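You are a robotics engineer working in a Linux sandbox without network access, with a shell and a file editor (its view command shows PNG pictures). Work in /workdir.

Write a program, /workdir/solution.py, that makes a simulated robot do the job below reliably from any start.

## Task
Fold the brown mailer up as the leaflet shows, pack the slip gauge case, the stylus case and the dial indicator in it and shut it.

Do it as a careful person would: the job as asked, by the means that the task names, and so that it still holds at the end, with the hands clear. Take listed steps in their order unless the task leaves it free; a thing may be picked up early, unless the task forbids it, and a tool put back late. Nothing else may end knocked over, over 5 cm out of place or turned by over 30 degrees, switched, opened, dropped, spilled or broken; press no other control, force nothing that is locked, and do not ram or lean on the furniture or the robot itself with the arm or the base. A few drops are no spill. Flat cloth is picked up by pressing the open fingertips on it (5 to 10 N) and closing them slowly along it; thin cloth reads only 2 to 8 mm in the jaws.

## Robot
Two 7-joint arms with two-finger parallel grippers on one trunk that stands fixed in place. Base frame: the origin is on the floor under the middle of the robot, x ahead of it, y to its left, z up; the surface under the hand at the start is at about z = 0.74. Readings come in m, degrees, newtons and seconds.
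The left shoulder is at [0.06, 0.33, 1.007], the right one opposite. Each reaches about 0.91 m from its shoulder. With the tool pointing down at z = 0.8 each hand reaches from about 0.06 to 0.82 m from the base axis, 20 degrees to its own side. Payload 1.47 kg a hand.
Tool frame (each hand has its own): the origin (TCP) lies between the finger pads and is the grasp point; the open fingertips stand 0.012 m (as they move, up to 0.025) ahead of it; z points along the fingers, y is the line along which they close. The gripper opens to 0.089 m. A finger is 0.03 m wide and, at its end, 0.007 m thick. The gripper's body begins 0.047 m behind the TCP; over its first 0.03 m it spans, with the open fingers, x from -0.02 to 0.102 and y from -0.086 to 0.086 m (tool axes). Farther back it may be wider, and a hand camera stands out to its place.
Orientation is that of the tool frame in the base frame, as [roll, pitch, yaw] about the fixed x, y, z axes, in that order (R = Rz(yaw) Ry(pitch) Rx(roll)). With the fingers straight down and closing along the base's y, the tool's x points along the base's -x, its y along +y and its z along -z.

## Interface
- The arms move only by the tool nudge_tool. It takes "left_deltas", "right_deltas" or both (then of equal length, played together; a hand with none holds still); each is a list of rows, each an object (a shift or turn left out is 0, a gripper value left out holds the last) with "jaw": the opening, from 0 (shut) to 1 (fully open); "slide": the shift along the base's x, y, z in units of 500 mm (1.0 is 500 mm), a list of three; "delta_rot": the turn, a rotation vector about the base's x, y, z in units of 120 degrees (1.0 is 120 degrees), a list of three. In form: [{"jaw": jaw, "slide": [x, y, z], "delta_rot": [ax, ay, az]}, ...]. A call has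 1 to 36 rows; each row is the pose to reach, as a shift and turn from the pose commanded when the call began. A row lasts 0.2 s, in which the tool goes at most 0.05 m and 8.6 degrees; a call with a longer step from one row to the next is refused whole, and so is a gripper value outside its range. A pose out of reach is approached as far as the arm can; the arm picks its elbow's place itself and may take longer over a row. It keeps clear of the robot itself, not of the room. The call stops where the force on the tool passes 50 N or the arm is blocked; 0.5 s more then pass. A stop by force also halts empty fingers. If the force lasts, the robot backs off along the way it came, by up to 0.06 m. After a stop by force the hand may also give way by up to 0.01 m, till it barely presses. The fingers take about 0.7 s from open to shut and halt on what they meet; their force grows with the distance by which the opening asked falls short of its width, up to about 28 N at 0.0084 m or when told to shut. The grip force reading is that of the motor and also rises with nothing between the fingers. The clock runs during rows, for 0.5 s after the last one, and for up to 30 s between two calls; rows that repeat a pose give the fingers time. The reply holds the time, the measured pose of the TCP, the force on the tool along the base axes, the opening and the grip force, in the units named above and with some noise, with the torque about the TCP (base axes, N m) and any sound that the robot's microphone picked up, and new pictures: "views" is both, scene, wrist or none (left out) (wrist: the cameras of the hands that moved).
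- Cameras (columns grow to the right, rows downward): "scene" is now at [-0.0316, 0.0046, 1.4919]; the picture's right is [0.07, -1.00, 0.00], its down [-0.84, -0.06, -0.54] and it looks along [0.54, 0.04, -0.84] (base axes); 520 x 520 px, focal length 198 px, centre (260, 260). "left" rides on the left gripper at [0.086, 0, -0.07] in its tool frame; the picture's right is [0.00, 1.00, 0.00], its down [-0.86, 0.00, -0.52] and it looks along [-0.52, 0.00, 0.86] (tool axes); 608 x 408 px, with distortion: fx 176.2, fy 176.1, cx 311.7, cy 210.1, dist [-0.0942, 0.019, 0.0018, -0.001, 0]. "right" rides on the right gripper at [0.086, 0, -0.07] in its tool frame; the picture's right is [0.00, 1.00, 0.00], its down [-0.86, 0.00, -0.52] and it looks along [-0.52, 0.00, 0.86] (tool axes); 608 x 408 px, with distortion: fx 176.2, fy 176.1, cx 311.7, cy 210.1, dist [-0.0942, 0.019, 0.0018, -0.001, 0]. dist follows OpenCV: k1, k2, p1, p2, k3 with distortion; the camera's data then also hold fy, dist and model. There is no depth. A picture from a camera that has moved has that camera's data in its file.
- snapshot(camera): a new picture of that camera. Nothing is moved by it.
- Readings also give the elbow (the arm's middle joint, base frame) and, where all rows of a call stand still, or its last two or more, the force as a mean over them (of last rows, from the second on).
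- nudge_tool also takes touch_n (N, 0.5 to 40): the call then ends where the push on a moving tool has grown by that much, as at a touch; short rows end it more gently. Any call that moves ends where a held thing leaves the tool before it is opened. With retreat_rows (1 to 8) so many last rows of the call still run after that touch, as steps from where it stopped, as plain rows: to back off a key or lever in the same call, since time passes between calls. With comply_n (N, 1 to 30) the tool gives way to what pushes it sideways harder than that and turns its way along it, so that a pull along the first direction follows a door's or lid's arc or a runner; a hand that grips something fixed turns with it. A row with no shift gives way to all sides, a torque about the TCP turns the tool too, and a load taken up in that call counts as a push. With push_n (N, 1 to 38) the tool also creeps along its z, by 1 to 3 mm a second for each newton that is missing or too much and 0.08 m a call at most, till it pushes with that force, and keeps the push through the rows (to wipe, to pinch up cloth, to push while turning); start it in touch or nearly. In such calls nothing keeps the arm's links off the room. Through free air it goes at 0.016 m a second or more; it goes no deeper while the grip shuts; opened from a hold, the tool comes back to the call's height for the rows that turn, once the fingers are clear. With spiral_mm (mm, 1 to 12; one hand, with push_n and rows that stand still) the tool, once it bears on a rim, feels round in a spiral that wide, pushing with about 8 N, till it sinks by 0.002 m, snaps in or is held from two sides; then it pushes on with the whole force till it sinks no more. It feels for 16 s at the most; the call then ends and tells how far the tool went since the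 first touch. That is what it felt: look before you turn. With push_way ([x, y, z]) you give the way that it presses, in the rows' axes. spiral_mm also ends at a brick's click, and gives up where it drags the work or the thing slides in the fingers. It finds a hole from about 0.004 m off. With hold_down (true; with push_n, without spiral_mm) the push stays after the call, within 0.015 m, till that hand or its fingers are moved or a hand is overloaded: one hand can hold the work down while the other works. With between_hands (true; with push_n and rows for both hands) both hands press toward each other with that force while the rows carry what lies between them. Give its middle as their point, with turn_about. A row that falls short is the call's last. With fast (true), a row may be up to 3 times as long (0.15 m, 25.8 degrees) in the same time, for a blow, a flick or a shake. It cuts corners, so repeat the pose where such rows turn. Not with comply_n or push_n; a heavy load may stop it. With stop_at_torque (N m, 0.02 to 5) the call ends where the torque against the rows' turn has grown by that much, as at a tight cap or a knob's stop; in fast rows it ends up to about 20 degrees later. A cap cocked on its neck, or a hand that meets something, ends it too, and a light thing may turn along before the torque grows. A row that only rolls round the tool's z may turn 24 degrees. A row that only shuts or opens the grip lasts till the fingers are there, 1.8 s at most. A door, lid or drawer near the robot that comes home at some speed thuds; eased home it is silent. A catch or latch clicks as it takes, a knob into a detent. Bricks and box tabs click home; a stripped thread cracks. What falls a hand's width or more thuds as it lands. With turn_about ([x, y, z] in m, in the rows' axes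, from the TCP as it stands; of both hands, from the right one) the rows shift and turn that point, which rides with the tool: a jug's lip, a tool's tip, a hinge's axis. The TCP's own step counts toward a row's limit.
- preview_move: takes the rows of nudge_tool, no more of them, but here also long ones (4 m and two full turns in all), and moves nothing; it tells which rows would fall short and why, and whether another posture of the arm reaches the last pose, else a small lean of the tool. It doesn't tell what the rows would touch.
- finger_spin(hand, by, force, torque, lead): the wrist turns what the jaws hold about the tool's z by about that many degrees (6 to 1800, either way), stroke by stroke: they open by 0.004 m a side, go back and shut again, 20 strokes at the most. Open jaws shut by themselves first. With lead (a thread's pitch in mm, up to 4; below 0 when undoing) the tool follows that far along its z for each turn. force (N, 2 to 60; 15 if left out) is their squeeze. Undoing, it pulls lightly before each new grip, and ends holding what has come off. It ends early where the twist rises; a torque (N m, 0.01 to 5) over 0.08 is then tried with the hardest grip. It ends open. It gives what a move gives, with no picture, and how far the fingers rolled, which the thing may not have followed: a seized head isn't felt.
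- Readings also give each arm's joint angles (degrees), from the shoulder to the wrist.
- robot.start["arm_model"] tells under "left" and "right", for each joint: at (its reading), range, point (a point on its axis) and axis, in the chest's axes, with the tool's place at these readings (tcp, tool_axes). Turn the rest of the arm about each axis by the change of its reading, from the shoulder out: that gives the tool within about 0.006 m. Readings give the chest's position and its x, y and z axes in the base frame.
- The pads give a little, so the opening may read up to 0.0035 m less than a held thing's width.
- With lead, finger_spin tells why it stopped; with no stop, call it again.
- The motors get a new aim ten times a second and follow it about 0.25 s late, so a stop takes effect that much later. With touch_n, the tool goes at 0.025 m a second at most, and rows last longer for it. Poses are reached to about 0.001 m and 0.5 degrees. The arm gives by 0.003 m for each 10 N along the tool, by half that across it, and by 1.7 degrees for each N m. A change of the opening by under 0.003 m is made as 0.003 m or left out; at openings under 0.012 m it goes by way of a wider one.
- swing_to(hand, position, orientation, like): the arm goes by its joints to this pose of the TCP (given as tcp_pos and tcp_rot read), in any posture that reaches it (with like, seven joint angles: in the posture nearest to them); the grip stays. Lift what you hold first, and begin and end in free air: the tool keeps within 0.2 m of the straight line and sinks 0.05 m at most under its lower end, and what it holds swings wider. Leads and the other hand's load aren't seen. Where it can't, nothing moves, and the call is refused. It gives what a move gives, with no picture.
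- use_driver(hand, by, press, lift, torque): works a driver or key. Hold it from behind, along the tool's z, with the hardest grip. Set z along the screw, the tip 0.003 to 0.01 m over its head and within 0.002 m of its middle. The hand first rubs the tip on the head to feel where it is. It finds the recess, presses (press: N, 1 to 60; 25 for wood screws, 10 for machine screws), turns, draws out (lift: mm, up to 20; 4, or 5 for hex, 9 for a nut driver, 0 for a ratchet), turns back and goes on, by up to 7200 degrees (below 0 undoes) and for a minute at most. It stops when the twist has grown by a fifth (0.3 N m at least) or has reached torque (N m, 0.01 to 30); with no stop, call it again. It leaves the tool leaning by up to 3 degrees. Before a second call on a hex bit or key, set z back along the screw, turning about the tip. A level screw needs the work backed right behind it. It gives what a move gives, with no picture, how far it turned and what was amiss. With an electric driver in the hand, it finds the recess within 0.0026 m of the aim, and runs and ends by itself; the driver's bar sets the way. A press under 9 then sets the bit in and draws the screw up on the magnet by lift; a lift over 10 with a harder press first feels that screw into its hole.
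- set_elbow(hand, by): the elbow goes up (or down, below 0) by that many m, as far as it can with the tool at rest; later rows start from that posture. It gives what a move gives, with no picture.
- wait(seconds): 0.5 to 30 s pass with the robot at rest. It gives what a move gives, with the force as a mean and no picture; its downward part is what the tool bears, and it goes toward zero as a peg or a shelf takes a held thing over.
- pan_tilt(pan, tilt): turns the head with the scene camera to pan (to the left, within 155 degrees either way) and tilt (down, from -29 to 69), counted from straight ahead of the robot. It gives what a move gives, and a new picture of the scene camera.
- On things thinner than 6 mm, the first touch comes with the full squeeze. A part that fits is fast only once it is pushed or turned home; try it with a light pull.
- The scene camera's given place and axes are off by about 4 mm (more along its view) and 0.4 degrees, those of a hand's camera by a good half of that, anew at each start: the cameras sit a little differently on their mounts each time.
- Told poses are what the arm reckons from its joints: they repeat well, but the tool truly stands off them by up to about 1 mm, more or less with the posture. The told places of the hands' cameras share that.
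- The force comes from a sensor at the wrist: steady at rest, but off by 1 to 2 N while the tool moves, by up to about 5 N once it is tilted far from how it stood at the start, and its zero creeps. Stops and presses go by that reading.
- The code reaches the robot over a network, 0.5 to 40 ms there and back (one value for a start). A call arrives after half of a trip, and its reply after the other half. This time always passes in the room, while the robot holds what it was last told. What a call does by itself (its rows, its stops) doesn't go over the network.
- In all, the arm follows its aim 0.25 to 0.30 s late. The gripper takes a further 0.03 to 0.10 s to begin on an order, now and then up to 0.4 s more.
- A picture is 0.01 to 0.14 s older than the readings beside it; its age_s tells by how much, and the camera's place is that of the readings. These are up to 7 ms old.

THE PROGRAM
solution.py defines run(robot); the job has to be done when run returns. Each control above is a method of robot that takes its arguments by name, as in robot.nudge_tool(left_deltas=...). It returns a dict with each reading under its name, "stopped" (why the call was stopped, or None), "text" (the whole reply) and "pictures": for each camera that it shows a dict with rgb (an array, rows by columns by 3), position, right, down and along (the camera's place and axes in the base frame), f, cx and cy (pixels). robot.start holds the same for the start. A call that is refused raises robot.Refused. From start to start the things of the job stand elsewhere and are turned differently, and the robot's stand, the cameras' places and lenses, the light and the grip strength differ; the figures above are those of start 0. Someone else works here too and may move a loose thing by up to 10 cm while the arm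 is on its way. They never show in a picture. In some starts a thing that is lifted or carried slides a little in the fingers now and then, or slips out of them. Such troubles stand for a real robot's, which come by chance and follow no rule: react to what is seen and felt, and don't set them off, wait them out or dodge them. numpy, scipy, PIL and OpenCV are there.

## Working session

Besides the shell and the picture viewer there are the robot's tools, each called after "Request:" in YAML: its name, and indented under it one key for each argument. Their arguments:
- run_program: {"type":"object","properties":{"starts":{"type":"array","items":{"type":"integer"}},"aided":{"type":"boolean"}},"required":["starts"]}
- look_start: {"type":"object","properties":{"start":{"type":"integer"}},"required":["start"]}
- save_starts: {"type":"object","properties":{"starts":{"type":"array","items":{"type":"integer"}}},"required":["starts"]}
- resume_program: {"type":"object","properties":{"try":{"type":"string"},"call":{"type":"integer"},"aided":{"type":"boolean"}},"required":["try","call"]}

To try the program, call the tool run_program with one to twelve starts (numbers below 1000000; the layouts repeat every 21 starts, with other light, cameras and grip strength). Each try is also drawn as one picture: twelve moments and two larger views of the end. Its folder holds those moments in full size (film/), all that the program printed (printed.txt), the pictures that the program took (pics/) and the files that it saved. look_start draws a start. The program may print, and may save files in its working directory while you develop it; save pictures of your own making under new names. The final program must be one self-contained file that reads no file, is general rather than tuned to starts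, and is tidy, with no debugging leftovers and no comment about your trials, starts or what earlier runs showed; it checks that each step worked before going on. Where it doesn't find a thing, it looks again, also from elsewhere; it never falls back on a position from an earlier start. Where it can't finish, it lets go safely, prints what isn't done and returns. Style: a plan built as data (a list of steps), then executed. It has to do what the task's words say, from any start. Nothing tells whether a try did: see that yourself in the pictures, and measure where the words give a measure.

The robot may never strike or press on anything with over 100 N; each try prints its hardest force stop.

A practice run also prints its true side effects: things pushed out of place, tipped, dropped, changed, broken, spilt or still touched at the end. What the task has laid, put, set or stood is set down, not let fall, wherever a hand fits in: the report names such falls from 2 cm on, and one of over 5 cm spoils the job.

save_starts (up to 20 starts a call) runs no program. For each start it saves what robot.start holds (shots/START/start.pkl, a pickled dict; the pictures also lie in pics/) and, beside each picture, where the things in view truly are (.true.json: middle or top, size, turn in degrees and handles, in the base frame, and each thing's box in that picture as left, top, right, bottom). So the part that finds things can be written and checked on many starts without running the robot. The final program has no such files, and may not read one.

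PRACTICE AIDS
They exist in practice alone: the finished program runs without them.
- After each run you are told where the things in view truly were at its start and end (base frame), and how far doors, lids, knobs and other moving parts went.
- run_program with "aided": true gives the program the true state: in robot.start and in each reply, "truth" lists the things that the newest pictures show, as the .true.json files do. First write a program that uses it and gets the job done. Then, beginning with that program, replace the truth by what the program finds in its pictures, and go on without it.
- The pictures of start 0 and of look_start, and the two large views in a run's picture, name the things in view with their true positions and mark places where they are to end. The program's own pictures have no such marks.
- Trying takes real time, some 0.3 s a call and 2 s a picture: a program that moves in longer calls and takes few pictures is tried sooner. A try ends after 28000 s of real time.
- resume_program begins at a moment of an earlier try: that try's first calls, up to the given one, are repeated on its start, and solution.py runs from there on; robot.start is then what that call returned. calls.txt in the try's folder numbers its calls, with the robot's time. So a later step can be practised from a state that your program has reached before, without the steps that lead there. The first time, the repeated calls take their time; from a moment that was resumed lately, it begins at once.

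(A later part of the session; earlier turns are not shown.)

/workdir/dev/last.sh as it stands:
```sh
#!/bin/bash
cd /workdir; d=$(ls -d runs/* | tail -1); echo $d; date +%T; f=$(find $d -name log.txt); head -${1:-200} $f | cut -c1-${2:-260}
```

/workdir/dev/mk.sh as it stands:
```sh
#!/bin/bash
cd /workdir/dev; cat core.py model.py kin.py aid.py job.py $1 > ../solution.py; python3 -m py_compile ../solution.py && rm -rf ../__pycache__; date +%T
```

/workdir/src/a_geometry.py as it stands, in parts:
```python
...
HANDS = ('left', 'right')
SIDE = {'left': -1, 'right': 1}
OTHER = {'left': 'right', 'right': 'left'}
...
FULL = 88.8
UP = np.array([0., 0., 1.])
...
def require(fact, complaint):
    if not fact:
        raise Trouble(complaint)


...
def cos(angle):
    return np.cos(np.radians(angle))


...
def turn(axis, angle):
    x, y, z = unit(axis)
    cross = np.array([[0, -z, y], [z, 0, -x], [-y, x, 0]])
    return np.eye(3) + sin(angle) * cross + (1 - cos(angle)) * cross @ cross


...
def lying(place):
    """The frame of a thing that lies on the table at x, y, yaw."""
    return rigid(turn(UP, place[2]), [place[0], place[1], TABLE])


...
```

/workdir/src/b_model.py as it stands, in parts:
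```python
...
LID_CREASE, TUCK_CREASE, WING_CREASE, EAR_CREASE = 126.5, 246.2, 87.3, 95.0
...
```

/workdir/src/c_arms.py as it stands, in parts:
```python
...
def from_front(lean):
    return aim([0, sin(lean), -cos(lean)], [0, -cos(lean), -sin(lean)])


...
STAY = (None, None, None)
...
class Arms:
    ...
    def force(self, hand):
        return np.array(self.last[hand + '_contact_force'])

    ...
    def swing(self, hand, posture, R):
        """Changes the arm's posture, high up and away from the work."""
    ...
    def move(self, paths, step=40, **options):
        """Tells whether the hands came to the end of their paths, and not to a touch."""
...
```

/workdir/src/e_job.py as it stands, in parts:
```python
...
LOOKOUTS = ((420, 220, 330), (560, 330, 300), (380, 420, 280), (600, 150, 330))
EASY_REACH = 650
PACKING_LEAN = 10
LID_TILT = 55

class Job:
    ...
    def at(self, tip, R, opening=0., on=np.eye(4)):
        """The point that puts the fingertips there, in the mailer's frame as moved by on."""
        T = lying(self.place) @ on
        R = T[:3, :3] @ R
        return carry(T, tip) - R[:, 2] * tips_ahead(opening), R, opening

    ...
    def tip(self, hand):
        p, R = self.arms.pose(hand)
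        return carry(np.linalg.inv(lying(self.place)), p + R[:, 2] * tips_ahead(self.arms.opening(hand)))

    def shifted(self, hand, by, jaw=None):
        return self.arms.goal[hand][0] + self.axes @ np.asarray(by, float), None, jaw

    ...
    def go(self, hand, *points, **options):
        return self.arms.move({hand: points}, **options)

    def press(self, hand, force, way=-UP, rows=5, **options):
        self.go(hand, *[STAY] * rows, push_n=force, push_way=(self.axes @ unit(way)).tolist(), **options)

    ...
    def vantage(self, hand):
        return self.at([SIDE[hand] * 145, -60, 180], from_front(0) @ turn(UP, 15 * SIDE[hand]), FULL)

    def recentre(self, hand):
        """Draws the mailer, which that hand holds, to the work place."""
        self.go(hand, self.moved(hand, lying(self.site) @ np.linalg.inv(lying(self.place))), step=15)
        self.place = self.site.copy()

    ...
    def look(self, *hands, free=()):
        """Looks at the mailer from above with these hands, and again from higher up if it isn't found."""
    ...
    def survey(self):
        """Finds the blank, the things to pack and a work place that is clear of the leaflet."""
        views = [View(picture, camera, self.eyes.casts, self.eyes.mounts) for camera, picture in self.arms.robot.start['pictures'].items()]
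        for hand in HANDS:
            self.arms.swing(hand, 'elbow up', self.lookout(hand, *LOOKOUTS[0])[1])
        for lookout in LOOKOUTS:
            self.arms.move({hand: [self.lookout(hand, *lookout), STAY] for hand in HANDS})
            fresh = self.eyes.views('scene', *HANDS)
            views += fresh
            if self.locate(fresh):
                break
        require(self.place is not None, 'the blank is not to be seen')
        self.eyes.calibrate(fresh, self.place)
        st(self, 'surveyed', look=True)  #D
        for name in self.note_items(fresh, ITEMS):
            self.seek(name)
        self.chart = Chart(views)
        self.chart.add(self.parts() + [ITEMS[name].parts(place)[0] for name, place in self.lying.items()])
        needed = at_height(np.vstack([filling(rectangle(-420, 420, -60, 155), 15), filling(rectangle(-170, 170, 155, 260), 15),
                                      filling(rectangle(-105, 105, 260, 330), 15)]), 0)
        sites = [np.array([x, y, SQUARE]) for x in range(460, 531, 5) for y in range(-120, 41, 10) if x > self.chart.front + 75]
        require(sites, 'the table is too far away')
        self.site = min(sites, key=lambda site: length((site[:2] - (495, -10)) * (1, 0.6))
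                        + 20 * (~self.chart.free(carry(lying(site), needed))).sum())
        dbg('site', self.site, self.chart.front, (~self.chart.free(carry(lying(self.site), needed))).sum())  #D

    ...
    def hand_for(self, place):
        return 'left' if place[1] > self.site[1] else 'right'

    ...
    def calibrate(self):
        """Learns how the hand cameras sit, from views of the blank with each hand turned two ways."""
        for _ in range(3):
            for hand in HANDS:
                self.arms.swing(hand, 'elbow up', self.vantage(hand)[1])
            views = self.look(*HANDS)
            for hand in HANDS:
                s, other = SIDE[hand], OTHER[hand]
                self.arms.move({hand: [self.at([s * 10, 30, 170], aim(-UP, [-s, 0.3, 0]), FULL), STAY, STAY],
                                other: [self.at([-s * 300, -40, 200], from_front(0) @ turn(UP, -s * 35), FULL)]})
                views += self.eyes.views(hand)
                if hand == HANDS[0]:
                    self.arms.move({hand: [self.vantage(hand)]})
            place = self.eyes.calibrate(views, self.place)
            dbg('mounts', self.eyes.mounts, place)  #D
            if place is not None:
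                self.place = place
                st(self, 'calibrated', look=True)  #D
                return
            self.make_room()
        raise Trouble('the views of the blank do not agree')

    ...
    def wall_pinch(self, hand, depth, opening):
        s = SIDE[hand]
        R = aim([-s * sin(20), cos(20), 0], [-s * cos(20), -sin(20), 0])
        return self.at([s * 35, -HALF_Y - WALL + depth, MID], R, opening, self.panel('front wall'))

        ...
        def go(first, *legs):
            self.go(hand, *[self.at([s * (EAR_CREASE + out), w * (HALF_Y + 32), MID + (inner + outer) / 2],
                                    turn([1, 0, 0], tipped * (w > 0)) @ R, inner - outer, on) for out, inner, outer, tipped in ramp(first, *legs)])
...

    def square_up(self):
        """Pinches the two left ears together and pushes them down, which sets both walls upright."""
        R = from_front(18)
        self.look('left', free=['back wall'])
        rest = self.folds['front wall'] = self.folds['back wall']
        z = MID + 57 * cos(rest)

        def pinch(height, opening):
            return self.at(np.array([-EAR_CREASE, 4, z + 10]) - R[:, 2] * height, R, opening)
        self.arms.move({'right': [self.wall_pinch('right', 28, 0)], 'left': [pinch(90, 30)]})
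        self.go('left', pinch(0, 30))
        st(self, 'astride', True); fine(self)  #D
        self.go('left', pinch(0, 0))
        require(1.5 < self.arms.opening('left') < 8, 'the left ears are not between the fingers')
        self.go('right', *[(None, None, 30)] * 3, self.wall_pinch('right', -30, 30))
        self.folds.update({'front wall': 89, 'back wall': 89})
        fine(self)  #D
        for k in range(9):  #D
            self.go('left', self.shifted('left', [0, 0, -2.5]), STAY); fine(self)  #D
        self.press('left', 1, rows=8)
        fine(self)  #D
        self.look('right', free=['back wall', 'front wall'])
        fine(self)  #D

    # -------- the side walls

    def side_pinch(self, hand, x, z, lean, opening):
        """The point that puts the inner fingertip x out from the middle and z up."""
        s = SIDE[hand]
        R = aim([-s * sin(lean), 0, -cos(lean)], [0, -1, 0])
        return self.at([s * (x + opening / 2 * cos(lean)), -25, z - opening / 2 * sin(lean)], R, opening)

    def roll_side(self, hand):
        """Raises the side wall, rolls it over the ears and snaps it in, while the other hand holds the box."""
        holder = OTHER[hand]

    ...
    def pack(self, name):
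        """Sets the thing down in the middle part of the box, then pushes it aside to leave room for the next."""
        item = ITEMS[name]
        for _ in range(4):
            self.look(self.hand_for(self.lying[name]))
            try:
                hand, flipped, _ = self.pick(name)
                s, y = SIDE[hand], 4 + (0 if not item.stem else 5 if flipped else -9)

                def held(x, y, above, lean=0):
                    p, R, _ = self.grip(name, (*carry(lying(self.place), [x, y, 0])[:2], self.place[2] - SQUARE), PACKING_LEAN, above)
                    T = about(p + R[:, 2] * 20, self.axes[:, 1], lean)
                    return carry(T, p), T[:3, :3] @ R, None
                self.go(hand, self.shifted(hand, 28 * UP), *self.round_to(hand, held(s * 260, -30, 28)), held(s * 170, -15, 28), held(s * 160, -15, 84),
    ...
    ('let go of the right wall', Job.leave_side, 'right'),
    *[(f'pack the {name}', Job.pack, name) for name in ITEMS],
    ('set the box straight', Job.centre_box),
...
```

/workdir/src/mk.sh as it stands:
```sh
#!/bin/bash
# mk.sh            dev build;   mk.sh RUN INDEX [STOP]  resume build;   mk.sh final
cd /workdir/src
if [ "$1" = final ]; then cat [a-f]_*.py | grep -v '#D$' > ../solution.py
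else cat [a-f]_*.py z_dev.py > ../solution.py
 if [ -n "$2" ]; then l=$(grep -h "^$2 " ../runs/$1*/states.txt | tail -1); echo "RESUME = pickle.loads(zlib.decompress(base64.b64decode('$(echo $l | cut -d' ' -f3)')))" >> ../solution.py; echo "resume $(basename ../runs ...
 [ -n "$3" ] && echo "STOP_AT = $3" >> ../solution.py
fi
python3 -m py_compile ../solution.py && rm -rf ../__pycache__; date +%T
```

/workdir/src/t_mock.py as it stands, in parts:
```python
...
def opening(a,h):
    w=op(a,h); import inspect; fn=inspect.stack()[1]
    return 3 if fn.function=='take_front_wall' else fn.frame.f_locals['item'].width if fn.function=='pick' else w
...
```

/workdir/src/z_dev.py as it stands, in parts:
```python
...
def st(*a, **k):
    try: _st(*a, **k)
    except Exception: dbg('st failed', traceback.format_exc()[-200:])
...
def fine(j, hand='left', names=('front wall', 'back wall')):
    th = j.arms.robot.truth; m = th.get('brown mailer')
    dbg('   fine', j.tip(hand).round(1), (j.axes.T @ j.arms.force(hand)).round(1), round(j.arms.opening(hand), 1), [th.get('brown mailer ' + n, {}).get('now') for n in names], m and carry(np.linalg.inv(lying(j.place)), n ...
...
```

Request:
resume_program:
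  try: "041_start10"
  call: 115
  aided: true

```text
start 10: the program ran to its end; ended at 273 s after 44 calls; force stops 0; side effects: gauge mailer left front ear is still touched; gauge mailer left back ear is still touched; picture: runs/042_start10/film.png
truly, at the start (base frame, m): brown mailer middle [0.538, 0.05, 0.741], turned -105.0 degrees; slip gauge case middle [0.395, -0.307, 0.749], turned 161.0 degrees; brown mailer inside top [0.542, 0.049, 0.743], turned -105.0 degrees; stylus case middle [0.561, -0.338, 0.748], turned 43.0 degrees; dial indicator middle [0.404, 0.35, 0.748], turned 21.0 degrees; brown mailer right inner wall middle [0.485, -0.145, 0.741], turned to 0.0 degrees (shut 90.0, open 0.0); brown mailer right wall top middle [0.494, -0.111, 0.741], turned to 0.0 degrees (shut 90.0, open 0.0); brown mailer front wall middle [0.447, 0.075, 0.741], turned to 0.0 degrees (shut 90.0, open 0.0); brown mailer left front ear middle [0.48, 0.193, 0.741], turned to -0.0 degrees (shut 90.0, open 0.0); brown mailer right outer wall middle [0.504, -0.076, 0.741], turned to 0.0 degrees (shut 90.0, open 0.0); brown mailer right front ear middle [0.416, -0.044, 0.741], turned to -0.0 degrees (shut 90.0, open 0.0); brown mailer left outer wall middle [0.572, 0.177, 0.741], turned to 0.0 degrees (shut 90.0, open 0.0); brown mailer left wall top middle [0.581, 0.211, 0.741], turned to 0.0 degrees (shut 90.0, open 0.0); brown mailer right back ear middle [0.595, -0.092, 0.741], turned to 0.0 degrees (shut 90.0, open 0.0); brown mailer left inner wall middle [0.59, 0.246, 0.741], turned to 0.0 degrees (shut 90.0, open 0.0); brown mailer back wall middle [0.629, 0.026, 0.741], turned to -0.0 degrees (shut 90.0, open 0.0)
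truly, at the end (base frame, m): brown mailer middle [0.497, -0.01, 0.741], turned -90.0 degrees; slip gauge case middle [0.41, -0.476, 0.749], turned 125.0 degrees; brown mailer inside top [0.501, -0.01, 0.743], turned -90.0 degrees; stylus case middle [0.56, -0.475, 0.748], turned 125.0 degrees; dial indicator middle [0.404, 0.435, 0.748], turned -35.0 degrees; brown mailer left front ear middle [0.465, 0.085, 0.772], turned to 90.1 degrees (shut 90.0, open 0.0); brown mailer left back ear middle [0.532, 0.084, 0.773], turned to 90.1 degrees (shut 90.0, open 0.0); brown mailer left outer wall middle [0.498, 0.121, 0.742], turned to 0.2 degrees (shut 90.0, open 0.0); brown mailer left wall top middle [0.498, 0.156, 0.742], turned to -0.6 degrees (shut 90.0, open 0.0); brown mailer front wall middle [0.437, -0.01, 0.774], turned to 92.1 degrees (shut 90.0, open 0.0); brown mailer left inner wall middle [0.498, 0.192, 0.742], turned to 0.6 degrees (shut 90.0, open 0.0); brown mailer back wall middle [0.56, -0.01, 0.774], turned to 89.0 degrees (shut 90.0, open 0.0); brown mailer left lid wing middle [0.558, 0.101, 0.867], turned to -1.3 degrees (shut 90.0, open 0.0); brown mailer right lid wing middle [0.558, -0.122, 0.867], turned to -1.2 degrees (shut 90.0, open 0.0); brown mailer lid middle [0.558, -0.01, 0.866], turned to 3.5 degrees (shut 90.0, open 0.0); brown mailer right front ear middle [0.465, -0.104, 0.772], turned to 93.5 degrees (shut 90.0, open 0.0)
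truly, parts that move: brown mailer right inner wall turns from 90 (shut) to 0 (open) degrees: 0 at the start, 0 to 0.2 on the way, 0.2 at the end; brown mailer right wall top turns from 90 (shut) to 0 (open) degrees: 0 at the start, 0 to 0.3 on the way, 0.3 at the end; brown mailer front wall turns from 90 (shut) to 0 (open) degrees: 0 at the start, 0 to 135.2 on the way, 92.1 at the end; brown mailer left front ear turns from 90 (shut) to 0 (open) degrees: -0 at the start, -1.5 to 172 on the way, 90.1 at the end; brown mailer right outer wall turns from 90 (shut) to 0 (open) degrees: 0 at the start, 0 to 0.2 on the way, 0.1 at the end; brown mailer right front ear turns from 90 (shut) to 0 (open) degrees: -0 at the start, -1.3 to 172 on the way, 93.5 at the end; brown mailer left outer wall turns from 90 (shut) to 0 (open) degrees: 0 at the start, -0.3 to 2.1 on the way, 0.2 at the end; brown mailer left wall top turns from 90 (shut) to 0 (open) degrees: 0 at the start, -0.7 to 4.4 on the way, -0.6 at the end
The mailer is folded, packed and shut.
```

```bash
/workdir/dev/last.sh 300 200 | sed 's/q\[[^]]*\]//g'
```

```text
runs/042_start10
12:23:51
== 5 fold the right ears in call 115 t178 real 239
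pinched t186 L(-35,-76,35)F(0,0,-0)w3 R(230,-61,139)F(1,-0,0)w0 B(1,-1,2;-0) bw=79 lid=6 
brought t187 L(-34,-62,39)F(-0,0,0)w3 R(221,-63,139)F(1,-0,0)w0 B(1,0,2;0) bw=75 lid=6 
backed t192 L(-35,-62,39)F(-1,0,0)w3 R(89,-46,34)F(2,-0,-0)w44 B(1,1,2;0) bw=75 rfe=110 
squeezed t196 L(-35,-63,39)F(0,-1,1)w3 R(70,-61,33)F(1,1,0)w7 B(1,0,2;0) bw=74 rfe=172 
7.2 1.9
backed t203 L(-35,-63,38)F(-1,-1,0)w3 R(88,45,33)F(2,1,0)w43 B(1,-1,2;0) bw=90 lid=6 rbe=110 
squeezed t207 L(-35,-63,38)F(-2,-2,-0)w3 R(70,61,34)F(3,2,2)w8 B(1,-2,2;0) bw=86 rbe=172 rlw=-5 
7.7 1.8
== 6 let go of the front wall call 126 t211 real 324
  fit 1 [496.6 -11.  -90.2  66.8  74.6] [0.5 0.5 0.1 0.5 0.6] 552 65
looked t217 P(496.6,-11.0,-90.2) front wall~67 back wall~75 B(-0.0,-1.6,1.0;0)  
== 7 fold the left ears in call 130 t217 real 339
pinched t225 L(-230,-60,140)F(0,1,-0)w0 R(35,-76,35)F(0,-0,-0)w3 B(-0,-2,1;0) lid=4 
brought t226 L(-229,-57,140)F(0,1,-0)w0 R(34,-63,37)F(0,0,0)w3 B(-1,-1,1;0) lid=4 
backed t231 L(-88,-45,34)F(-1,1,-1)w43 R(35,-63,38)F(1,-0,0)w3 B(0,0,2;0) lfe=109 
squeezed t235 L(-70,-60,34)F(-0,1,-1)w7 R(35,-63,38)F(0,0,1)w3 B(0,0,2;0) lfe=172 
7.2 2.4
backed t242 L(-88,46,34)F(-1,2,-0)w41 R(35,-64,37)F(2,-1,0)w3 B(0,-1,2;0) bw=90 lbe=110 
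squeezed t246 L(-70,61,34)F(-0,2,2)w8 R(35,-64,38)F(0,-2,0)w3 B(-1,-1,2;0) bw=86 lbe=172 llw=-5 
7.7 2.5
== 8 set the walls square call 141 t250 real 420
  fit 1 [496.9  -9.7 -89.9  78.1] [0.7 1.1 0.4 0.9] 220 20
looked t253 P(496.9,-9.7,-89.9) front wall~88 back wall~78 B(0.3,-1.9,2.0;-0) bw=77 fw=88 lid=3 
astride t256 L(-95,5,24)F(0,-0,0)w30 R(34,-69,37)F(1,-1,0)w3 B(-1,0,2;-0) bw=75 
   fine [-94.8   4.6  23.8] [ 0.2 -0.1  0.1] 30.4 [77.8, 75.1] [-0.7  0.1  2. ]
   fine [-94.8   4.4  23. ] [-0.1  0.1  0.2] 3.2 [77.8, 75.1] [0.3 0.1 2. ]
   fine [-94.6   4.8  22.8] [-0.2 -0.9  3.2] 3.2 [77.8, 75.1] [0.3 1.1 1. ]
   fine [-93.2   5.1  22.9] [-0.5 -2.5  8.7] 3.2 [78.0, 75.2] [0.3 1.1 1. ]
   fine [-93.    5.2  22.4] [-0.8 -3.4 11.4] 3.2 [78.4, 75.5] [0.3 1.1 1. ]
   fine [-93.7   5.3  18.2] [-1.3 -2.4  9.3] 3.2 [82.2, 79.1] [0.3 1.1 1. ]
   fine [-93.6   5.5  16.1] [-1.1 -2.7  9.7] 3.2 [84.2, 81.0] [0.3 1.1 1. ]
   fine [-93.6   5.8  13.1] [-1.6 -2.5  8.9] 3.2 [87.2, 83.9] [0.3 1.1 1. ]
   fine [-94.2   5.6   9.8] [-1.2 -1.8  7.8] 3.2 [90.4, 87.0] [0.3 1.1 1. ]
   fine [-94.3   5.6   8.1] [-1.3 -2.1  9. ] 3.2 [92.2, 88.9] [0.3 1.1 1. ]
   fine [-94.2   5.6   8. ] [-2.4 -4.  14.3] 3.2 [92.2, 89.0] [0.3 1.1 1. ]
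   fine [-94.7   4.4   8.1] [-0.2 -0.1  2.2] 3.2 [92.1, 88.9] [0.3 1.1 1. ]
  fit 1 [499.   -9.8 -90.1  89.7  89.3] [0.4 0.7 0.2 0.7 7.9] 284 13
looked t273 P(499.0,-9.8,-90.1) front wall~89 back wall~90 B(0.2,-2.0,1.0;0) bw=89 fw=92 lbe=90 lfe=90 lid=4 
   fine [-94.7   2.    8. ] [-0.3 -0.   3.2] 2.9 [92.1, 89.0] [ 0.2 -2.   1. ]
END real 473
```

```bash
cd /workdir/src; head -2 ../runs/042*/calls.txt; tail -1 ../runs/042*/calls.txt; python3 - <<'EOF'
s=open('e_job.py').read()
def rep(a,b):
    global s
    assert s.count(a)==1,(s.count(a),a)
    s=s.replace(a,b)
rep("> 6.3","> 6.6")
a=s.index("    def square_up(self"); b=s.index("    # -------- the side walls")
s=s[:a]+'''    def square_up(self):
        """Pinches the two left ears together, with both walls leaning alike, and pushes them down till the walls stand.

        The walls stop a little short of upright, for the side walls have to pass between them.
        """
        R, arm = from_front(18), 60
        self.folds['front wall'] = 76
        self.go('right', self.wall_pinch('right', 28, 0))
        self.look('left', free=['back wall'])
        rest = self.folds['front wall'] = self.folds['back wall'] - 1

        def pinch(height, opening):
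            return self.at(np.array([-EAR_CREASE, 3, 11 + arm * cos(rest)]) - R[:, 2] * height, R, opening)
        self.arms.move({'right': [self.wall_pinch('right', 28, 0)], 'left': [pinch(90, 30)]})
        self.go('left', pinch(0, 30))
        st(self, 'astride', True); fine(self)  #D
        self.go('left', pinch(0, 0))
        require(1.5 < self.arms.opening('left') < 8, 'the left ears are not between the fingers')
        self.go('right', *[(None, None, 30)] * 3, self.wall_pinch('right', -30, 30))
        lowest = self.tip('left')[2] - arm * (cos(rest) - cos(NEARLY_UPRIGHT))
        fine(self)  #D
        for _ in range(12):
            left = self.tip('left')[2] - lowest
            if left < 0.6 or self.arms.force('left')[2] > 25:
                break
            self.go('left', self.shifted('left', -max(0.8 * left, 1.2) * UP), STAY, step=2)
            fine(self)  #D
        self.press('left', 1, rows=8)
        self.folds.update({'front wall': NEARLY_UPRIGHT, 'back wall': NEARLY_UPRIGHT})
        fine(self)  #D
        self.look('right', free=['back wall'])
        require(self.folds['back wall'] > 84, 'the walls do not come upright')
        self.recentre('left')

'''+s[b:]
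rep("PACKING_LEAN = 10\n","NEARLY_UPRIGHT = 88.5\nPACKING_LEAN = 10\n")
open('e_job.py','w').write(s)
EOF
./mk.sh 042 8
```

```text
1 1.6 s swing_to
2 3.7 s swing_to
159 273.0 s snapshot
resume 042_start10 call 141
12:24:32
```

Request:
resume_program:
  try: "042_start10"
  call: 141
  aided: true

```text
start 10: the program ran to its end; ended at 380 s after 74 calls; force stops 0; side effects: none; picture: runs/043_start10/film.png
truly, at the start (base frame, m): brown mailer middle [0.538, 0.05, 0.741], turned -105.0 degrees; slip gauge case middle [0.395, -0.307, 0.749], turned 161.0 degrees; brown mailer inside top [0.542, 0.049, 0.743], turned -105.0 degrees; stylus case middle [0.561, -0.338, 0.748], turned 43.0 degrees; dial indicator middle [0.404, 0.35, 0.748], turned 21.0 degrees; brown mailer right inner wall middle [0.485, -0.145, 0.741], turned to 0.0 degrees (shut 90.0, open 0.0); brown mailer right wall top middle [0.494, -0.111, 0.741], turned to 0.0 degrees (shut 90.0, open 0.0); brown mailer front wall middle [0.447, 0.075, 0.741], turned to 0.0 degrees (shut 90.0, open 0.0); brown mailer left front ear middle [0.48, 0.193, 0.741], turned to -0.0 degrees (shut 90.0, open 0.0); brown mailer right outer wall middle [0.504, -0.076, 0.741], turned to 0.0 degrees (shut 90.0, open 0.0); brown mailer right front ear middle [0.416, -0.044, 0.741], turned to -0.0 degrees (shut 90.0, open 0.0); brown mailer left outer wall middle [0.572, 0.177, 0.741], turned to 0.0 degrees (shut 90.0, open 0.0); brown mailer left wall top middle [0.581, 0.211, 0.741], turned to 0.0 degrees (shut 90.0, open 0.0); brown mailer right back ear middle [0.595, -0.092, 0.741], turned to 0.0 degrees (shut 90.0, open 0.0); brown mailer left inner wall middle [0.59, 0.246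, 0.741], turned to 0.0 degrees (shut 90.0, open 0.0); brown mailer back wall middle [0.629, 0.026, 0.741], turned to -0.0 degrees (shut 90.0, open 0.0)
truly, at the end (base frame, m): brown mailer middle [0.495, -0.01, 0.741], turned -90.0 degrees; slip gauge case middle [0.494, -0.044, 0.752], turned -180.0 degrees; brown mailer inside top [0.499, -0.01, 0.743], turned -90.0 degrees; stylus case middle [0.499, -0.007, 0.759], turned -179.0 degrees; dial indicator middle [0.404, 0.435, 0.748], turned -35.0 degrees; brown mailer tuck flap middle [0.55, -0.01, 0.955], turned to -0.0 degrees (shut 90.0, open 0.0); brown mailer lid middle [0.554, -0.01, 0.866], turned to 3.5 degrees (shut 90.0, open 0.0); brown mailer left lid wing middle [0.555, 0.101, 0.867], turned to -1.3 degrees (shut 90.0, open 0.0); brown mailer right lid wing middle [0.555, -0.121, 0.867], turned to -1.1 degrees (shut 90.0, open 0.0); brown mailer left wall top middle [0.495, 0.085, 0.806], turned to 92.9 degrees (shut 90.0, open 0.0); brown mailer right wall top middle [0.495, -0.105, 0.806], turned to 92.1 degrees (shut 90.0, open 0.0); brown mailer back wall middle [0.557, -0.01, 0.774], turned to 89.1 degrees (shut 90.0, open 0.0); brown mailer front wall middle [0.433, -0.01, 0.774], turned to 89.2 degrees (shut 90.0, open 0.0); brown mailer left outer wall middle [0.495, 0.089, 0.774], turned to 89.6 degrees (shut 90.0, open 0.0); brown mailer left inner wall middle [0.495, 0.082, 0.774], turned to 86.4 degrees (shut 90.0, open 0.0); brown mailer left front ear middle [0.46, 0.085, 0.773], turned to 89.5 degrees (shut 90.0, open 0.0)
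truly, parts that move: brown mailer right inner wall turns from 90 (shut) to 0 (open) degrees: 0 at the start, 0 to 109.7 on the way, 87.3 at the end; brown mailer right wall top turns from 90 (shut) to 0 (open) degrees: 0 at the start, 0 to 98.6 on the way, 92.1 at the end; brown mailer front wall turns from 90 (shut) to 0 (open) degrees: 0 at the start, 0 to 89.2 on the way, 89.2 at the end; brown mailer left front ear turns from 90 (shut) to 0 (open) degrees: -0 at the start, -1.4 to 172 on the way, 89.5 at the end; brown mailer right outer wall turns from 90 (shut) to 0 (open) degrees: 0 at the start, 0 to 90.4 on the way, 89.6 at the end; brown mailer right front ear turns from 90 (shut) to 0 (open) degrees: -0 at the start, -1.3 to 172 on the way, 89.5 at the end; brown mailer left outer wall turns from 90 (shut) to 0 (open) degrees: 0 at the start, 0 to 90.4 on the way, 89.6 at the end; brown mailer left wall top turns from 90 (shut) to 0 (open) degrees: 0 at the start, -0.7 to 98.5 on the way, 92.9 at the end
Could not pack the stylus case: the right hand fell short by 41 mm and 1 degrees.
Not done: pack the stylus case; pack the dial indicator; set the box straight; fold the wings in; take hold of the tuck flap; fold the tuck flap; shut the lid.
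```

```bash
/workdir/dev/last.sh 300 200 | sed 's/q\[[^]]*\]//g'
```

```text
runs/043_start10
12:32:05
== 8 set the walls square call 141 t250 real 163
  fit 1 [496.   -8.8 -90.1  76.1] [0.7 0.9 0.3 0.8] 237 19
looked t254 P(496.0,-8.8,-90.1) front wall~76 back wall~76 B(0.2,-2.0,2.0;0) bw=75 fw=76 lid=3 
astride t257 L(-96,4,26)F(0,-0,-0)w30 R(35,-71,37)F(1,-1,0)w3 B(-1,-1,2;0)  
   fine [-95.7   3.8  26.1] [ 0.  -0.5 -0.1] 30.4 [74.9, 74.7] [-0.8 -1.   2. ]
   fine [-94.4   3.5  25.8] [-0.1 -0.   0. ] 3.2 [74.9, 74.6] [ 0.2 -1.   2. ]
   fine [-92.9   4.5  22.4] [-1.2 -3.2 11.6] 3.2 [78.3, 77.4] [ 0.2 -1.   1. ]
   fine [-94.    4.8  11.3] [-1.6 -2.5  8.4] 3.2 [88.5, 87.3] [ 0.2 -1.   1. ]
   fine [-94.9   3.2  11.4] [-0.3 -0.7  1.7] 2.9 [88.5, 87.4] [ 0.2 -2.   2. ]
  fit 1 [496.1  -8.8 -90.4  87.8] [0.4 0.7 0.2 0.7] 296 20
looked t269 P(496.1,-8.8,-90.4) front wall~88 back wall~88 B(0.2,-2.1,1.0;0) bw=87 fw=89 lbe=90 lfe=90 lid=3 
== 9 roll the right wall over its ears call 154 t270 real 211
SWING right elbow out [ -97.   69.  121.  131.  -23.   70. -141.] [ -95.4   70.7  121.3  130.7  -25.3   71.4 -138.7] 274.3 None
beside t277 L(-95,3,11)F(-1,-1,3)w3 R(250,-25,7)F(1,-0,0)w0 B(0,-2,1;0) lbe=90 lfe=90 
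level t280 L(-95,4,11)F(-1,-0,0)w3 R(214,-25,20)F(1,-0,-1)w0 B(1,-1,3;0)t1 lbe=90 lfe=90 riw=7 row=14 rwt=7 
risen t283 L(-95,3,11)F(-1,-0,0)w3 R(104,-25,111)F(2,-0,-0)w0 B(0,-2,2;0) lbe=90 lfe=90 riw=6 row=84 rwt=6 
roll110 t288 L(-95,3,11)F(0,-0,0)w3 R(78,-25,41)F(1,0,2)w54 B(0,-2,1;0) lbe=90 riw=10 row=90 rwt=98 
deep t290 L(-95,3,11)F(0,-0,1)w3 R(83,-24,13)F(0,-1,3)w46 B(1,-2,1;0) lbe=90 lfe=90 riw=53 row=90 rwt=99 
closed t294 L(-95,3,12)F(0,-0,0)w3 R(96,-25,10)F(0,-0,-0)w9 B(1,-2,2;0) lbe=90 lfe=90 rbe=90 rfe=90 riw=110 row=90 rwt=70 
== 10 click the right tabs home call 164 t294 real 269
pressed t299 L(-95,3,12)F(-0,1,0)w3 R(93,-20,68)F(5,-7,24)w0 B(1,-1,1;0) lbe=90 lfe=90 rbe=90 rfe=90 heard: click, click
  astray right [ -0.9  -2.  -11.3] 0.1 0.5 300.0
== 11 take hold of the right wall call 168 t300 real 283
side held t302 L(-95,4,12)F(-1,0,0)w3 R(95,-25,35)F(2,-1,-0)w10 B(0,-1,2;0) lbe=90 lfe=90 rbe=90 rfe=90 
== 12 let go of the left ears call 169 t302 real 286
== 13 roll the left wall over its ears call 170 t304 real 289
SWING left elbow out [ -97.   69.  121.  131.  -23.   70. -141.] [ -95.4   70.9  121.3  131.   -25.4   71.2 -138.9] 308.8 None
beside t311 L(-250,-25,8)F(0,1,-0)w0 R(95,-25,35)F(0,-0,0)w10 B(-1,-1,2;0) rbe=90 rfe=90 
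level t314 L(-215,-25,20)F(-1,1,-1)w0 R(95,-24,35)F(0,-0,-0)w10 B(0,0,3;0)t1 liw=7 low=13 lwt=8 rbe=90 rfe=90 
risen t317 L(-106,-24,112)F(-1,2,-0)w0 R(95,-25,35)F(1,-1,0)w10 B(0,-1,3;0) lfe=90 liw=6 low=83 lwt=7 rbe=90 rfe=90 
roll110 t322 L(-78,-25,41)F(-0,0,1)w54 R(95,-24,35)F(0,-0,-0)w10 B(0,0,2;0) lbe=90 lfe=90 liw=9 low=90 lwt=96 rbe=90 rfe=90 
deep t324 L(-84,-25,13)F(-0,-0,3)w46 R(95,-24,35)F(1,-0,0)w10 B(0,0,2;0) lbe=90 lfe=90 liw=54 low=89 lwt=98 rbe=90 rfe=90 
closed t328 L(-96,-24,11)F(0,-0,3)w9 R(95,-24,35)F(0,-0,-0)w10 B(0,0,2;0) lbe=90 lfe=90 liw=110 low=90 lwt=70 rbe=90 rfe=90 
== 14 click the left tabs home call 180 t328 real 337
pressed t333 L(-93,-19,67)F(-6,-5,24)w0 R(95,-25,35)F(1,1,-0)w10 B(0,0,2;0) lbe=90 lfe=90 rbe=90 rfe=90 heard: click, click
  astray left [ -1.1   2.  -11.2] 0.1 0.6 334.3
== 15 let go of the right wall call 184 t334 real 347
== 16 pack the slip gauge case call 185 t336 real 349
  fit 1 [497.4  -8.7 -90.3] [0.5 0.4 0.3] 297 4
looked t337 P(497.4,-8.7,-90.3) front wall~88 back wall~88 B(1.3,-2.4,1.0;0) bw=89 fw=89 lbe=90 lfe=90 lid=4 
  hover slip gauge case [ 410. -481.  -57.] [ 411.9 -478.6  -55. ] [ 410. -476.  125.] [-120.   49.  100.  147.  -69.   60.  -94.]
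gripped t345 L(-94,-23,91)F(-0,0,0)w0 R(470,-82,4)F(0,-0,3)w44 B(1,-2,1;0) lbe=90 lfe=90 lid=4 
inside t350 L(-94,-23,91)F(-0,0,0)w0 R(24,5,29)F(1,-0,-1)w44 B(1,-2,1;0) lfe=90 rbe=90 rfe=90 
set t353 L(-94,-23,91)F(-0,0,0)w0 R(24,5,7)F(0,0,0)w44 B(1,-2,1;0) lfe=90 rbe=90 rfe=90 
  astray right [  2.9 -13.6  17.6] 1.2 9.4 355.5
  astray right [-1.1  8.7 13. ] 1.0 16.8 357.1
shoved t357 L(-94,-23,91)F(-1,0,0)w0 R(17,3,24)F(-0,0,17)w0 B(1,-2,1;0) lfe=90 rbe=90 
  astray right [ -0.9  -4.6 -11.3] 0.6 0.7 359.1
  packed slip gauge case (array([35., -3., 12.]), -90, 0)
== 17 pack the stylus case call 199 t359 real 378
  fit 1 [497.4  -8.2 -90.4] [0.5 0.4 0.3] 307 3
looked t361 P(497.4,-8.2,-90.4) front wall~88 back wall~88 B(1.8,-2.4,1.0;0) bw=89 fw=89 lbe=90 lfe=90 lid=4 
  hover stylus case [ 559. -475.  -55.] [ 561.6 -476.9  -55. ] [ 560. -475.  125.] [-83.  56.  83. 118. -72.  68. -94.]
gripped t368 L(-93,-23,91)F(-0,0,0)w0 R(469,68,3)F(1,-1,2)w30 B(2,-2,1;0) lbe=90 lfe=90 lid=4 
inside t373 L(-97,-23,89)F(-7,1,-2)w0 R(2,6,28)F(8,-1,2)w30 B(2,-2,1;0) lbe=90 lfe=90 lid=4 
set t374 L(-98,-23,88)F(-4,-0,2)w0 R(1,5,26)F(3,0,-2)w30 B(2,-2,1;0) lbe=90 lfe=90 lid=4 
FAILED , **options)
           ~~~~~~~~~~~~~~^^^^^^^^^^^^^^^^^^^^^^^^^^^
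  File "solution.py", line 380, in move
    self.arrive(hand, *rows[hand][:36][-1][:2], pushing='push_n' in options)
    ~~~~~~~~~~~^^^^^^^^^^^^^^^^^^^^^^^^^^^^^^^^^^^^^^^^^^^^^^^^^^^^^^^^^^^^^
  File "solution.py", line 398, in arrive
    require(pushing or (miss < 20 + give and askew < 6), f'the {hand} hand fell short by {miss:.0f} mm and {askew:.0f} degrees')
    ~~~~~~~^^^^^^^^^^^^^^^^^^^^^^^^^^^^^^^^^^^^^^^^^^^^^^^^^^^^^^^^^^^^^^^^^^^^^^^^^^^^^^^^^^^^^^^^^^^^^^^^^^^^^^^^^^^^^^^^^^^^^
  File "solution.py", line 26, in require
    raise Trouble(complaint)
<run_path>.Trouble: the right hand fell short by 41 mm and 1 degrees

failed t377 L(-102,-20,89)F(-13,0,5)w0 R(-2,6,41)F(13,-0,-5)w0 B(2,-2,1;0) lbe=90 lfe=90 lid=4 
END real 404
```

```bash
cd /workdir/src; python3 - <<'EOF'
s=open('e_job.py').read()
def rep(a,b):
    global s
    assert s.count(a)==1,(s.count(a),a)
    s=s.replace(a,b)
rep("""    def recentre(self, hand):""","""    def aside(self, hand):
        return self.at([SIDE[hand] * 290, -40, 200], from_front(0) @ turn(UP, 35 * SIDE[hand]), FULL)

    def elbows_up(self):
        for hand in HANDS:
            self.arms.swing(hand, 'elbow up', self.lookout(hand, *LOOKOUTS[0])[1])

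    def recentre(self, hand):""")
rep("""        for hand in HANDS:
            self.arms.swing(hand, 'elbow up', self.lookout(hand, *LOOKOUTS[0])[1])
        for lookout in LOOKOUTS:""","""        self.elbows_up()
        for lookout in LOOKOUTS:""")
rep("""            for hand in HANDS:
                self.arms.swing(hand, 'elbow up', self.vantage(hand)[1])
""","""            self.elbows_up()
""")
rep("""FULL), STAY, STAY],
                                other: [self.at([-s * 300, -40, 200], from_front(0) @ turn(UP, -s * 35), FULL)]})""","""FULL), STAY, STAY], other: [self.aside(other)]})""")
rep("""            self.look(self.hand_for(self.lying[name]))
""","""            hand = self.hand_for(self.lying[name])
            self.go(OTHER[hand], self.aside(OTHER[hand]))
            self.look(hand)
""")
rep("""    *[(f'pack the""","""    ('bring the elbows up', Job.elbows_up),
    *[(f'pack the""")
open('e_job.py','w').write(s)
EOF
./mk.sh 043 16
```

```text
resume 043_start10 call 185
12:32:36
```

Request:
resume_program:
  try: "043_start10"
  call: 185
  aided: true

```text
start 10: the program ran to its end; ended at 493 s after 85 calls; force stops 0; side effects: none; picture: runs/044_start10/film.png
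truly, at the start (base frame, m): brown mailer middle [0.538, 0.05, 0.741], turned -105.0 degrees; slip gauge case middle [0.395, -0.307, 0.749], turned 161.0 degrees; brown mailer inside top [0.542, 0.049, 0.743], turned -105.0 degrees; stylus case middle [0.561, -0.338, 0.748], turned 43.0 degrees; dial indicator middle [0.404, 0.35, 0.748], turned 21.0 degrees; brown mailer right inner wall middle [0.485, -0.145, 0.741], turned to 0.0 degrees (shut 90.0, open 0.0); brown mailer right wall top middle [0.494, -0.111, 0.741], turned to 0.0 degrees (shut 90.0, open 0.0); brown mailer front wall middle [0.447, 0.075, 0.741], turned to 0.0 degrees (shut 90.0, open 0.0); brown mailer left front ear middle [0.48, 0.193, 0.741], turned to -0.0 degrees (shut 90.0, open 0.0); brown mailer right outer wall middle [0.504, -0.076, 0.741], turned to 0.0 degrees (shut 90.0, open 0.0); brown mailer right front ear middle [0.416, -0.044, 0.741], turned to -0.0 degrees (shut 90.0, open 0.0); brown mailer left outer wall middle [0.572, 0.177, 0.741], turned to 0.0 degrees (shut 90.0, open 0.0); brown mailer left wall top middle [0.581, 0.211, 0.741], turned to 0.0 degrees (shut 90.0, open 0.0); brown mailer right back ear middle [0.595, -0.092, 0.741], turned to 0.0 degrees (shut 90.0, open 0.0); brown mailer left inner wall middle [0.59, 0.246, 0.741], turned to 0.0 degrees (shut 90.0, open 0.0); brown mailer back wall middle [0.629, 0.026, 0.741], turned to -0.0 degrees (shut 90.0, open 0.0)
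truly, at the end (base frame, m): brown mailer left wall top middle [0.499, 0.086, 0.806], turned to 92.2 degrees (shut 90.0, open 0.0); brown mailer right wall top middle [0.498, -0.105, 0.806], turned to 92.7 degrees (shut 90.0, open 0.0); brown mailer left lid wing middle [0.499, 0.078, 0.78], turned to 89.1 degrees (shut 90.0, open 0.0); brown mailer left outer wall middle [0.499, 0.089, 0.774], turned to 89.6 degrees (shut 90.0, open 0.0); brown mailer left inner wall middle [0.499, 0.082, 0.774], turned to 87.2 degrees (shut 90.0, open 0.0); brown mailer lid middle [0.499, -0.01, 0.804], turned to 91.0 degrees (shut 90.0, open 0.0); brown mailer right outer wall middle [0.498, -0.108, 0.774], turned to 89.6 degrees (shut 90.0, open 0.0); brown mailer right lid wing middle [0.499, -0.097, 0.78], turned to 88.0 degrees (shut 90.0, open 0.0); brown mailer right inner wall middle [0.498, -0.102, 0.774], turned to 87.7 degrees (shut 90.0, open 0.0); brown mailer front wall middle [0.436, -0.009, 0.774], turned to 89.2 degrees (shut 90.0, open 0.0); brown mailer tuck flap middle [0.439, -0.009, 0.773], turned to 88.6 degrees (shut 90.0, open 0.0); brown mailer back wall middle [0.559, -0.01, 0.774], turned to 91.2 degrees (shut 90.0, open 0.0)
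truly, parts that move: brown mailer right inner wall turns from 90 (shut) to 0 (open) degrees: 0 at the start, 0 to 109.7 on the way, 87.7 at the end; brown mailer right wall top turns from 90 (shut) to 0 (open) degrees: 0 at the start, 0 to 92.7 on the way, 92.7 at the end; brown mailer front wall turns from 90 (shut) to 0 (open) degrees: 0 at the start, 0 to 89.5 on the way, 89.2 at the end; brown mailer left front ear turns from 90 (shut) to 0 (open) degrees: -0 at the start, -0 to 93.4 on the way, 89.5 at the end; brown mailer right outer wall turns from 90 (shut) to 0 (open) degrees: 0 at the start, 0 to 90.4 on the way, 89.6 at the end; brown mailer right front ear turns from 90 (shut) to 0 (open) degrees: -0 at the start, -0 to 93.6 on the way, 89.5 at the end; brown mailer left outer wall turns from 90 (shut) to 0 (open) degrees: 0 at the start, 0 to 90.4 on the way, 89.6 at the end; brown mailer left wall top turns from 90 (shut) to 0 (open) degrees: 0 at the start, -0.6 to 98.5 on the way, 92.2 at the end
The mailer is folded, packed and shut.
```

```bash
/workdir/dev/last.sh 300 200 | sed 's/q\[[^]]*\]//g; s/ [lr][bf]e=90//g'
```

```text
runs/044_start10
12:40:26
== 16 bring the elbows up call 185 t336 real 186
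SWING left elbow up [  16.  -20.    1.  120.    0.   80. -148.] [  15.9  -20.2    0.9  120.2    0.2   79.8 -148.2] 340.4 None
SWING right elbow up [  16.  -20.    1.  120.    0.   80. -148.] [  15.7  -19.8    1.2  119.8    0.3   80.  -148.3] 344.5 None
== 17 pack the slip gauge case call 189 t344 real 193
  fit 1 [496.7  -9.9 -89.9] [0.4 0.4 0.3] 281 18
looked t348 P(496.7,-9.9,-89.9) front wall~88 back wall~88 B(0.1,-1.7,1.0;-0) fw=89 lid=4 
  hover slip gauge case [ 410. -481.  -57.] [ 411.1 -478.3  -54.5] [ 410. -476.  125.] [  -7.   -9.  -15.  153.  -17.   28. -131.]
gripped t356 L(-289,-40,201)F(-0,0,0)w89 R(468,-86,3)F(0,-0,0)w44 B(0,-2,1;-0) lid=4 
inside t361 L(-289,-40,201)F(-0,0,0)w89 R(24,4,29)F(0,-0,-1)w44 B(0,-2,1;-0) lid=4 
set t364 L(-289,-40,201)F(-0,0,0)w89 R(24,5,6)F(0,0,-0)w44 B(0,-2,1;-0) lid=4 
shoved t368 L(-289,-40,201)F(-0,0,0)w89 R(25,3,11)F(-0,-0,0)w0 B(0,-2,1;-0) lid=4 
  packed slip gauge case (array([60.,  2., 12.]), -90, 0)
== 18 pack the stylus case call 204 t370 real 221
  fit 1 [497.  -10.2 -89.8] [0.4 0.4 0.3] 274 20
looked t373 P(497.0,-10.2,-89.8) front wall~88 back wall~88 B(-0.2,-2.0,1.0;-0) fw=89 lid=4 
  hover stylus case [ 559. -475.  -55.] [ 559.1 -473.7  -55.1] [ 560. -475.  125.] [  -3.   15.  -12.  124.   -7.   34. -133.]
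gripped t380 L(-291,-41,199)F(-0,0,0)w89 R(464,60,3)F(0,-0,0)w30 B(-0,-2,1;-0) lid=4 
inside t386 L(-291,-41,199)F(-0,0,-0)w89 R(-0,4,29)F(0,-0,-0)w30 B(-0,-2,1;-0) lid=4 
set t388 L(-291,-41,199)F(-0,0,0)w89 R(-0,3,6)F(0,-0,0)w30 B(-0,-2,1;-0) 
shoved t393 L(-291,-41,199)F(-0,0,0)w89 R(-5,4,11)F(0,-0,0)w0 B(-0,-2,1;-0) 
  packed stylus case (array([23.,  6., 11.]), -90, 0)
== 19 pack the dial indicator call 219 t395 real 249
  fit 1 [496.6  -8.9 -90.3] [0.5 0.4 0.3] 278 30
looked t399 P(496.6,-8.9,-90.3) front wall~88 back wall~88 B(1.1,-1.6,1.0;0) bw=89 fw=89 lid=4 
  hover dial indicator [414. 443. 237.] [411.4 445.7 234. ] [ 411.  446. -125.] [  -5.  -10.  -11.  154.  -18.   29. -124.]
gripped t406 L(-454,-87,3)F(-0,0,0)w45 R(291,-36,200)F(0,-0,0)w89 B(1,-2,1;0) lid=4 
inside t412 L(-36,10,30)F(0,-0,-0)w45 R(291,-36,200)F(0,-0,0)w89 B(1,-2,1;0) lid=4 
set t414 L(-35,10,9)F(-0,-0,0)w45 R(292,-36,200)F(0,-0,0)w89 B(1,-2,1;0) lid=4 
  packed dial indicator (array([-34.,   9.,  11.]), -90, 0)
== 20 set the box straight call 231 t417 real 274
  fit 1 [496.9  -9.5 -90.1   4.5] [0.3 0.4 0.2 0.6] 644 18
looked t419 P(496.9,-9.5,-90.1) front wall~88 back wall~88 lid~5 B(0.5,-1.9,1.0;0) fw=89 
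== 21 fold the wings in call 234 t419 real 278
SWING left over the wing [ -72.   57.  125.  115.  -43.  102. -161.] [ -71.6   57.3  125.4  115.   -43.8  102.8 -160.7] 424.4 None
SWING right over the wing [ -72.   57.  125.  115.  -43.  102. -161.] [ -71.5   57.5  125.3  115.   -44.   103.  -160.3] 428.8 None
over t431 L(-120,66,194)F(-6,0,5)w67 R(120,67,194)F(8,-1,7)w67 B(0,1,1;0)  
pinched t440 L(-107,41,147)F(-3,1,0)w3 R(107,41,147)F(3,-1,0)w3 B(-1,1,1;0) llw=50 lid=0 rlw=49 
tilted t444 L(-87,-20,88)F(-1,0,-0)w3 R(87,-20,89)F(2,-0,1)w3 B(0,3,1;0) llw=91 lid=53 rlw=90 
== 22 take hold of the tuck flap call 242 t444 real 319
SWING right level [-44.  -4.  19. 137.  74. 108. -10.] [-42.6  -3.9  18.1 136.9  73.6 108.3 -10.3] 452.7 None
astride t455 L(-87,-20,89)F(0,-0,1)w3 R(57,-63,158)F(1,0,0)w40 B(0,3,1;0) lid=52 
== 23 fold the tuck flap call 250 t459 real 351
SWING left camera out [ 11.  12.   1.  86.   8. 119. 103.] [  9.2  12.4   2.7  85.8   7.8 119.2 103.3] 464.9 None
straddled t467 L(-24,-26,135)F(-0,1,1)w75 R(57,-64,158)F(1,-1,2)w3 B(0,3,1;0) bw=91 
folded t471 L(-25,-29,112)F(-0,2,3)w62 R(58,-56,108)F(2,-1,0)w3 B(0,3,1;0) lid=52 tf=88 
folded t473 L(-25,-33,125)F(-1,2,3)w77 R(57,-71,135)F(2,-2,1)w3 B(-1,2,1;0) lid=52 tf=41 
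== 24 shut the lid call 257 t475 real 384
held t478 L(-25,-34,124)F(-1,1,3)w77 R(94,10,71)F(4,-4,15)w0 B(-1,2,1;0) tf=41 
tucked t481 L(-24,-15,103)F(-1,-3,2)w43 R(93,12,71)F(3,-1,15)w0 B(-1,6,1;-1) lid=58 tf=119 
entered t483 L(-24,-22,85)F(-0,-1,3)w45 R(93,12,71)F(2,-1,15)w0 B(-1,6,1;-1) lid=67 tf=117 
turned t484 L(-24,-39,99)F(-1,1,4)w70 R(93,12,71)F(2,-0,15)w0 B(-1,6,1;-1) lid=69 tf=103 
pressed t489 L(-24,-39,68)F(-2,5,8)w72 R(93,12,71)F(2,-1,16)w0 B(-1,6,1;-1) lid=91 tf=89 
  astray right [ 0.  -0.3 -7. ] 0.8 1.1 490.4
  astray left [-4.3  0.7 -5.8] 0.9 0.5 491.6
  fit 1 [496.6  -9.6 -90.   90.2] [0.6 1.3 0.6 1.4] 252 12
end t493 P(496.6,-9.6,-90.0) front wall~88 back wall~88 lid~90  bw=91 fw=89 
END real 425
```

View /workdir/runs/044_start10/film.png

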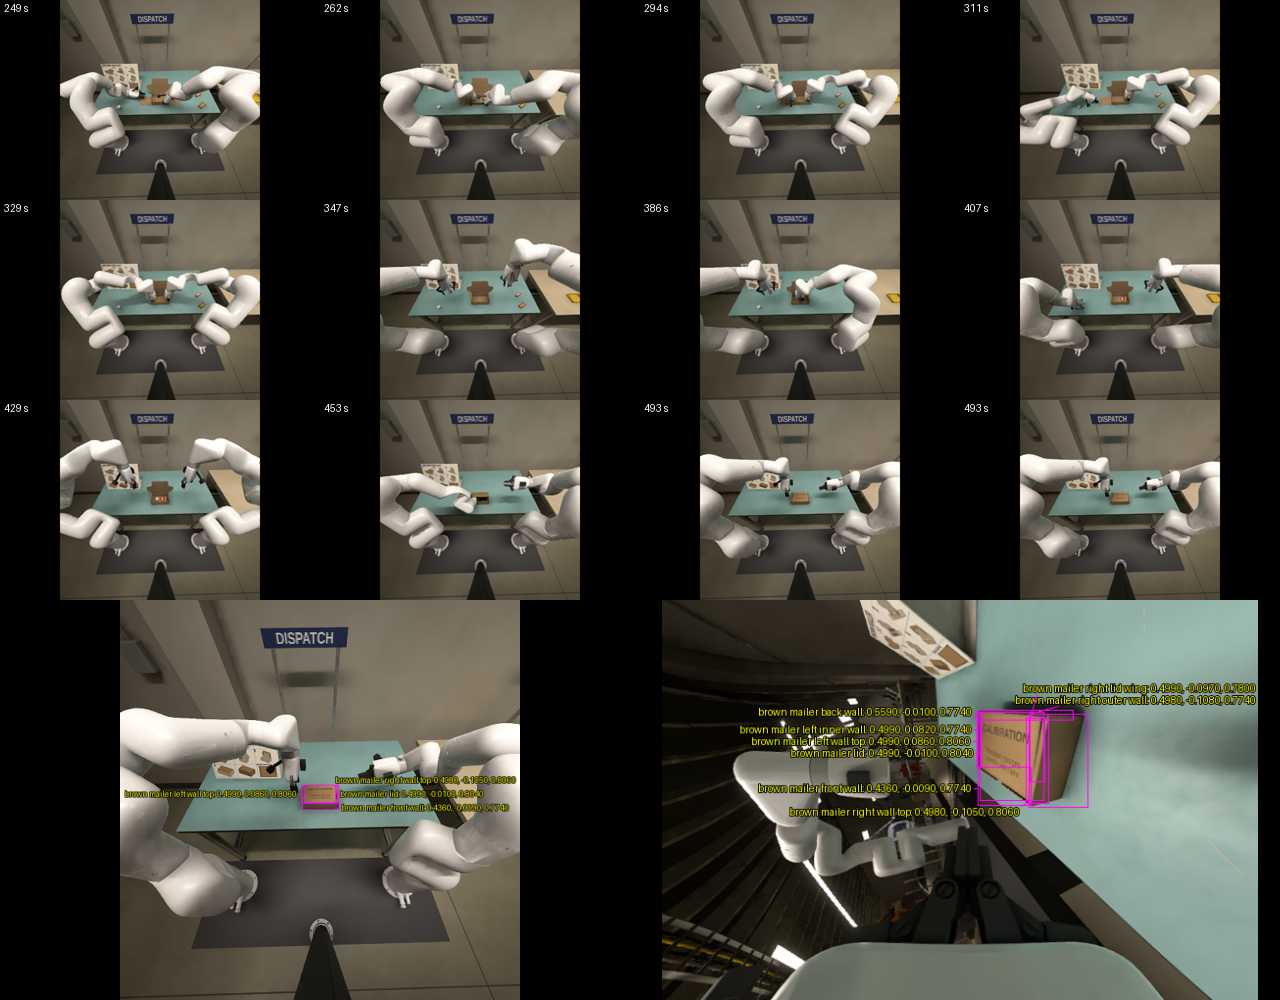

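```bash
cd /workdir; grep -h "^over" runs/03[3-9]*/log.txt | cut -c1-220; ls runs/044*/pics/*.png | xargs -n1 basename | tr '\n' ' '
```

```text
233_right.png 235_right.png 249_right.png 251_right.png 265_left.png 267_left.png 277_left.png 278_right.png 315_scene.png 316_left.png 317_right.png 
```

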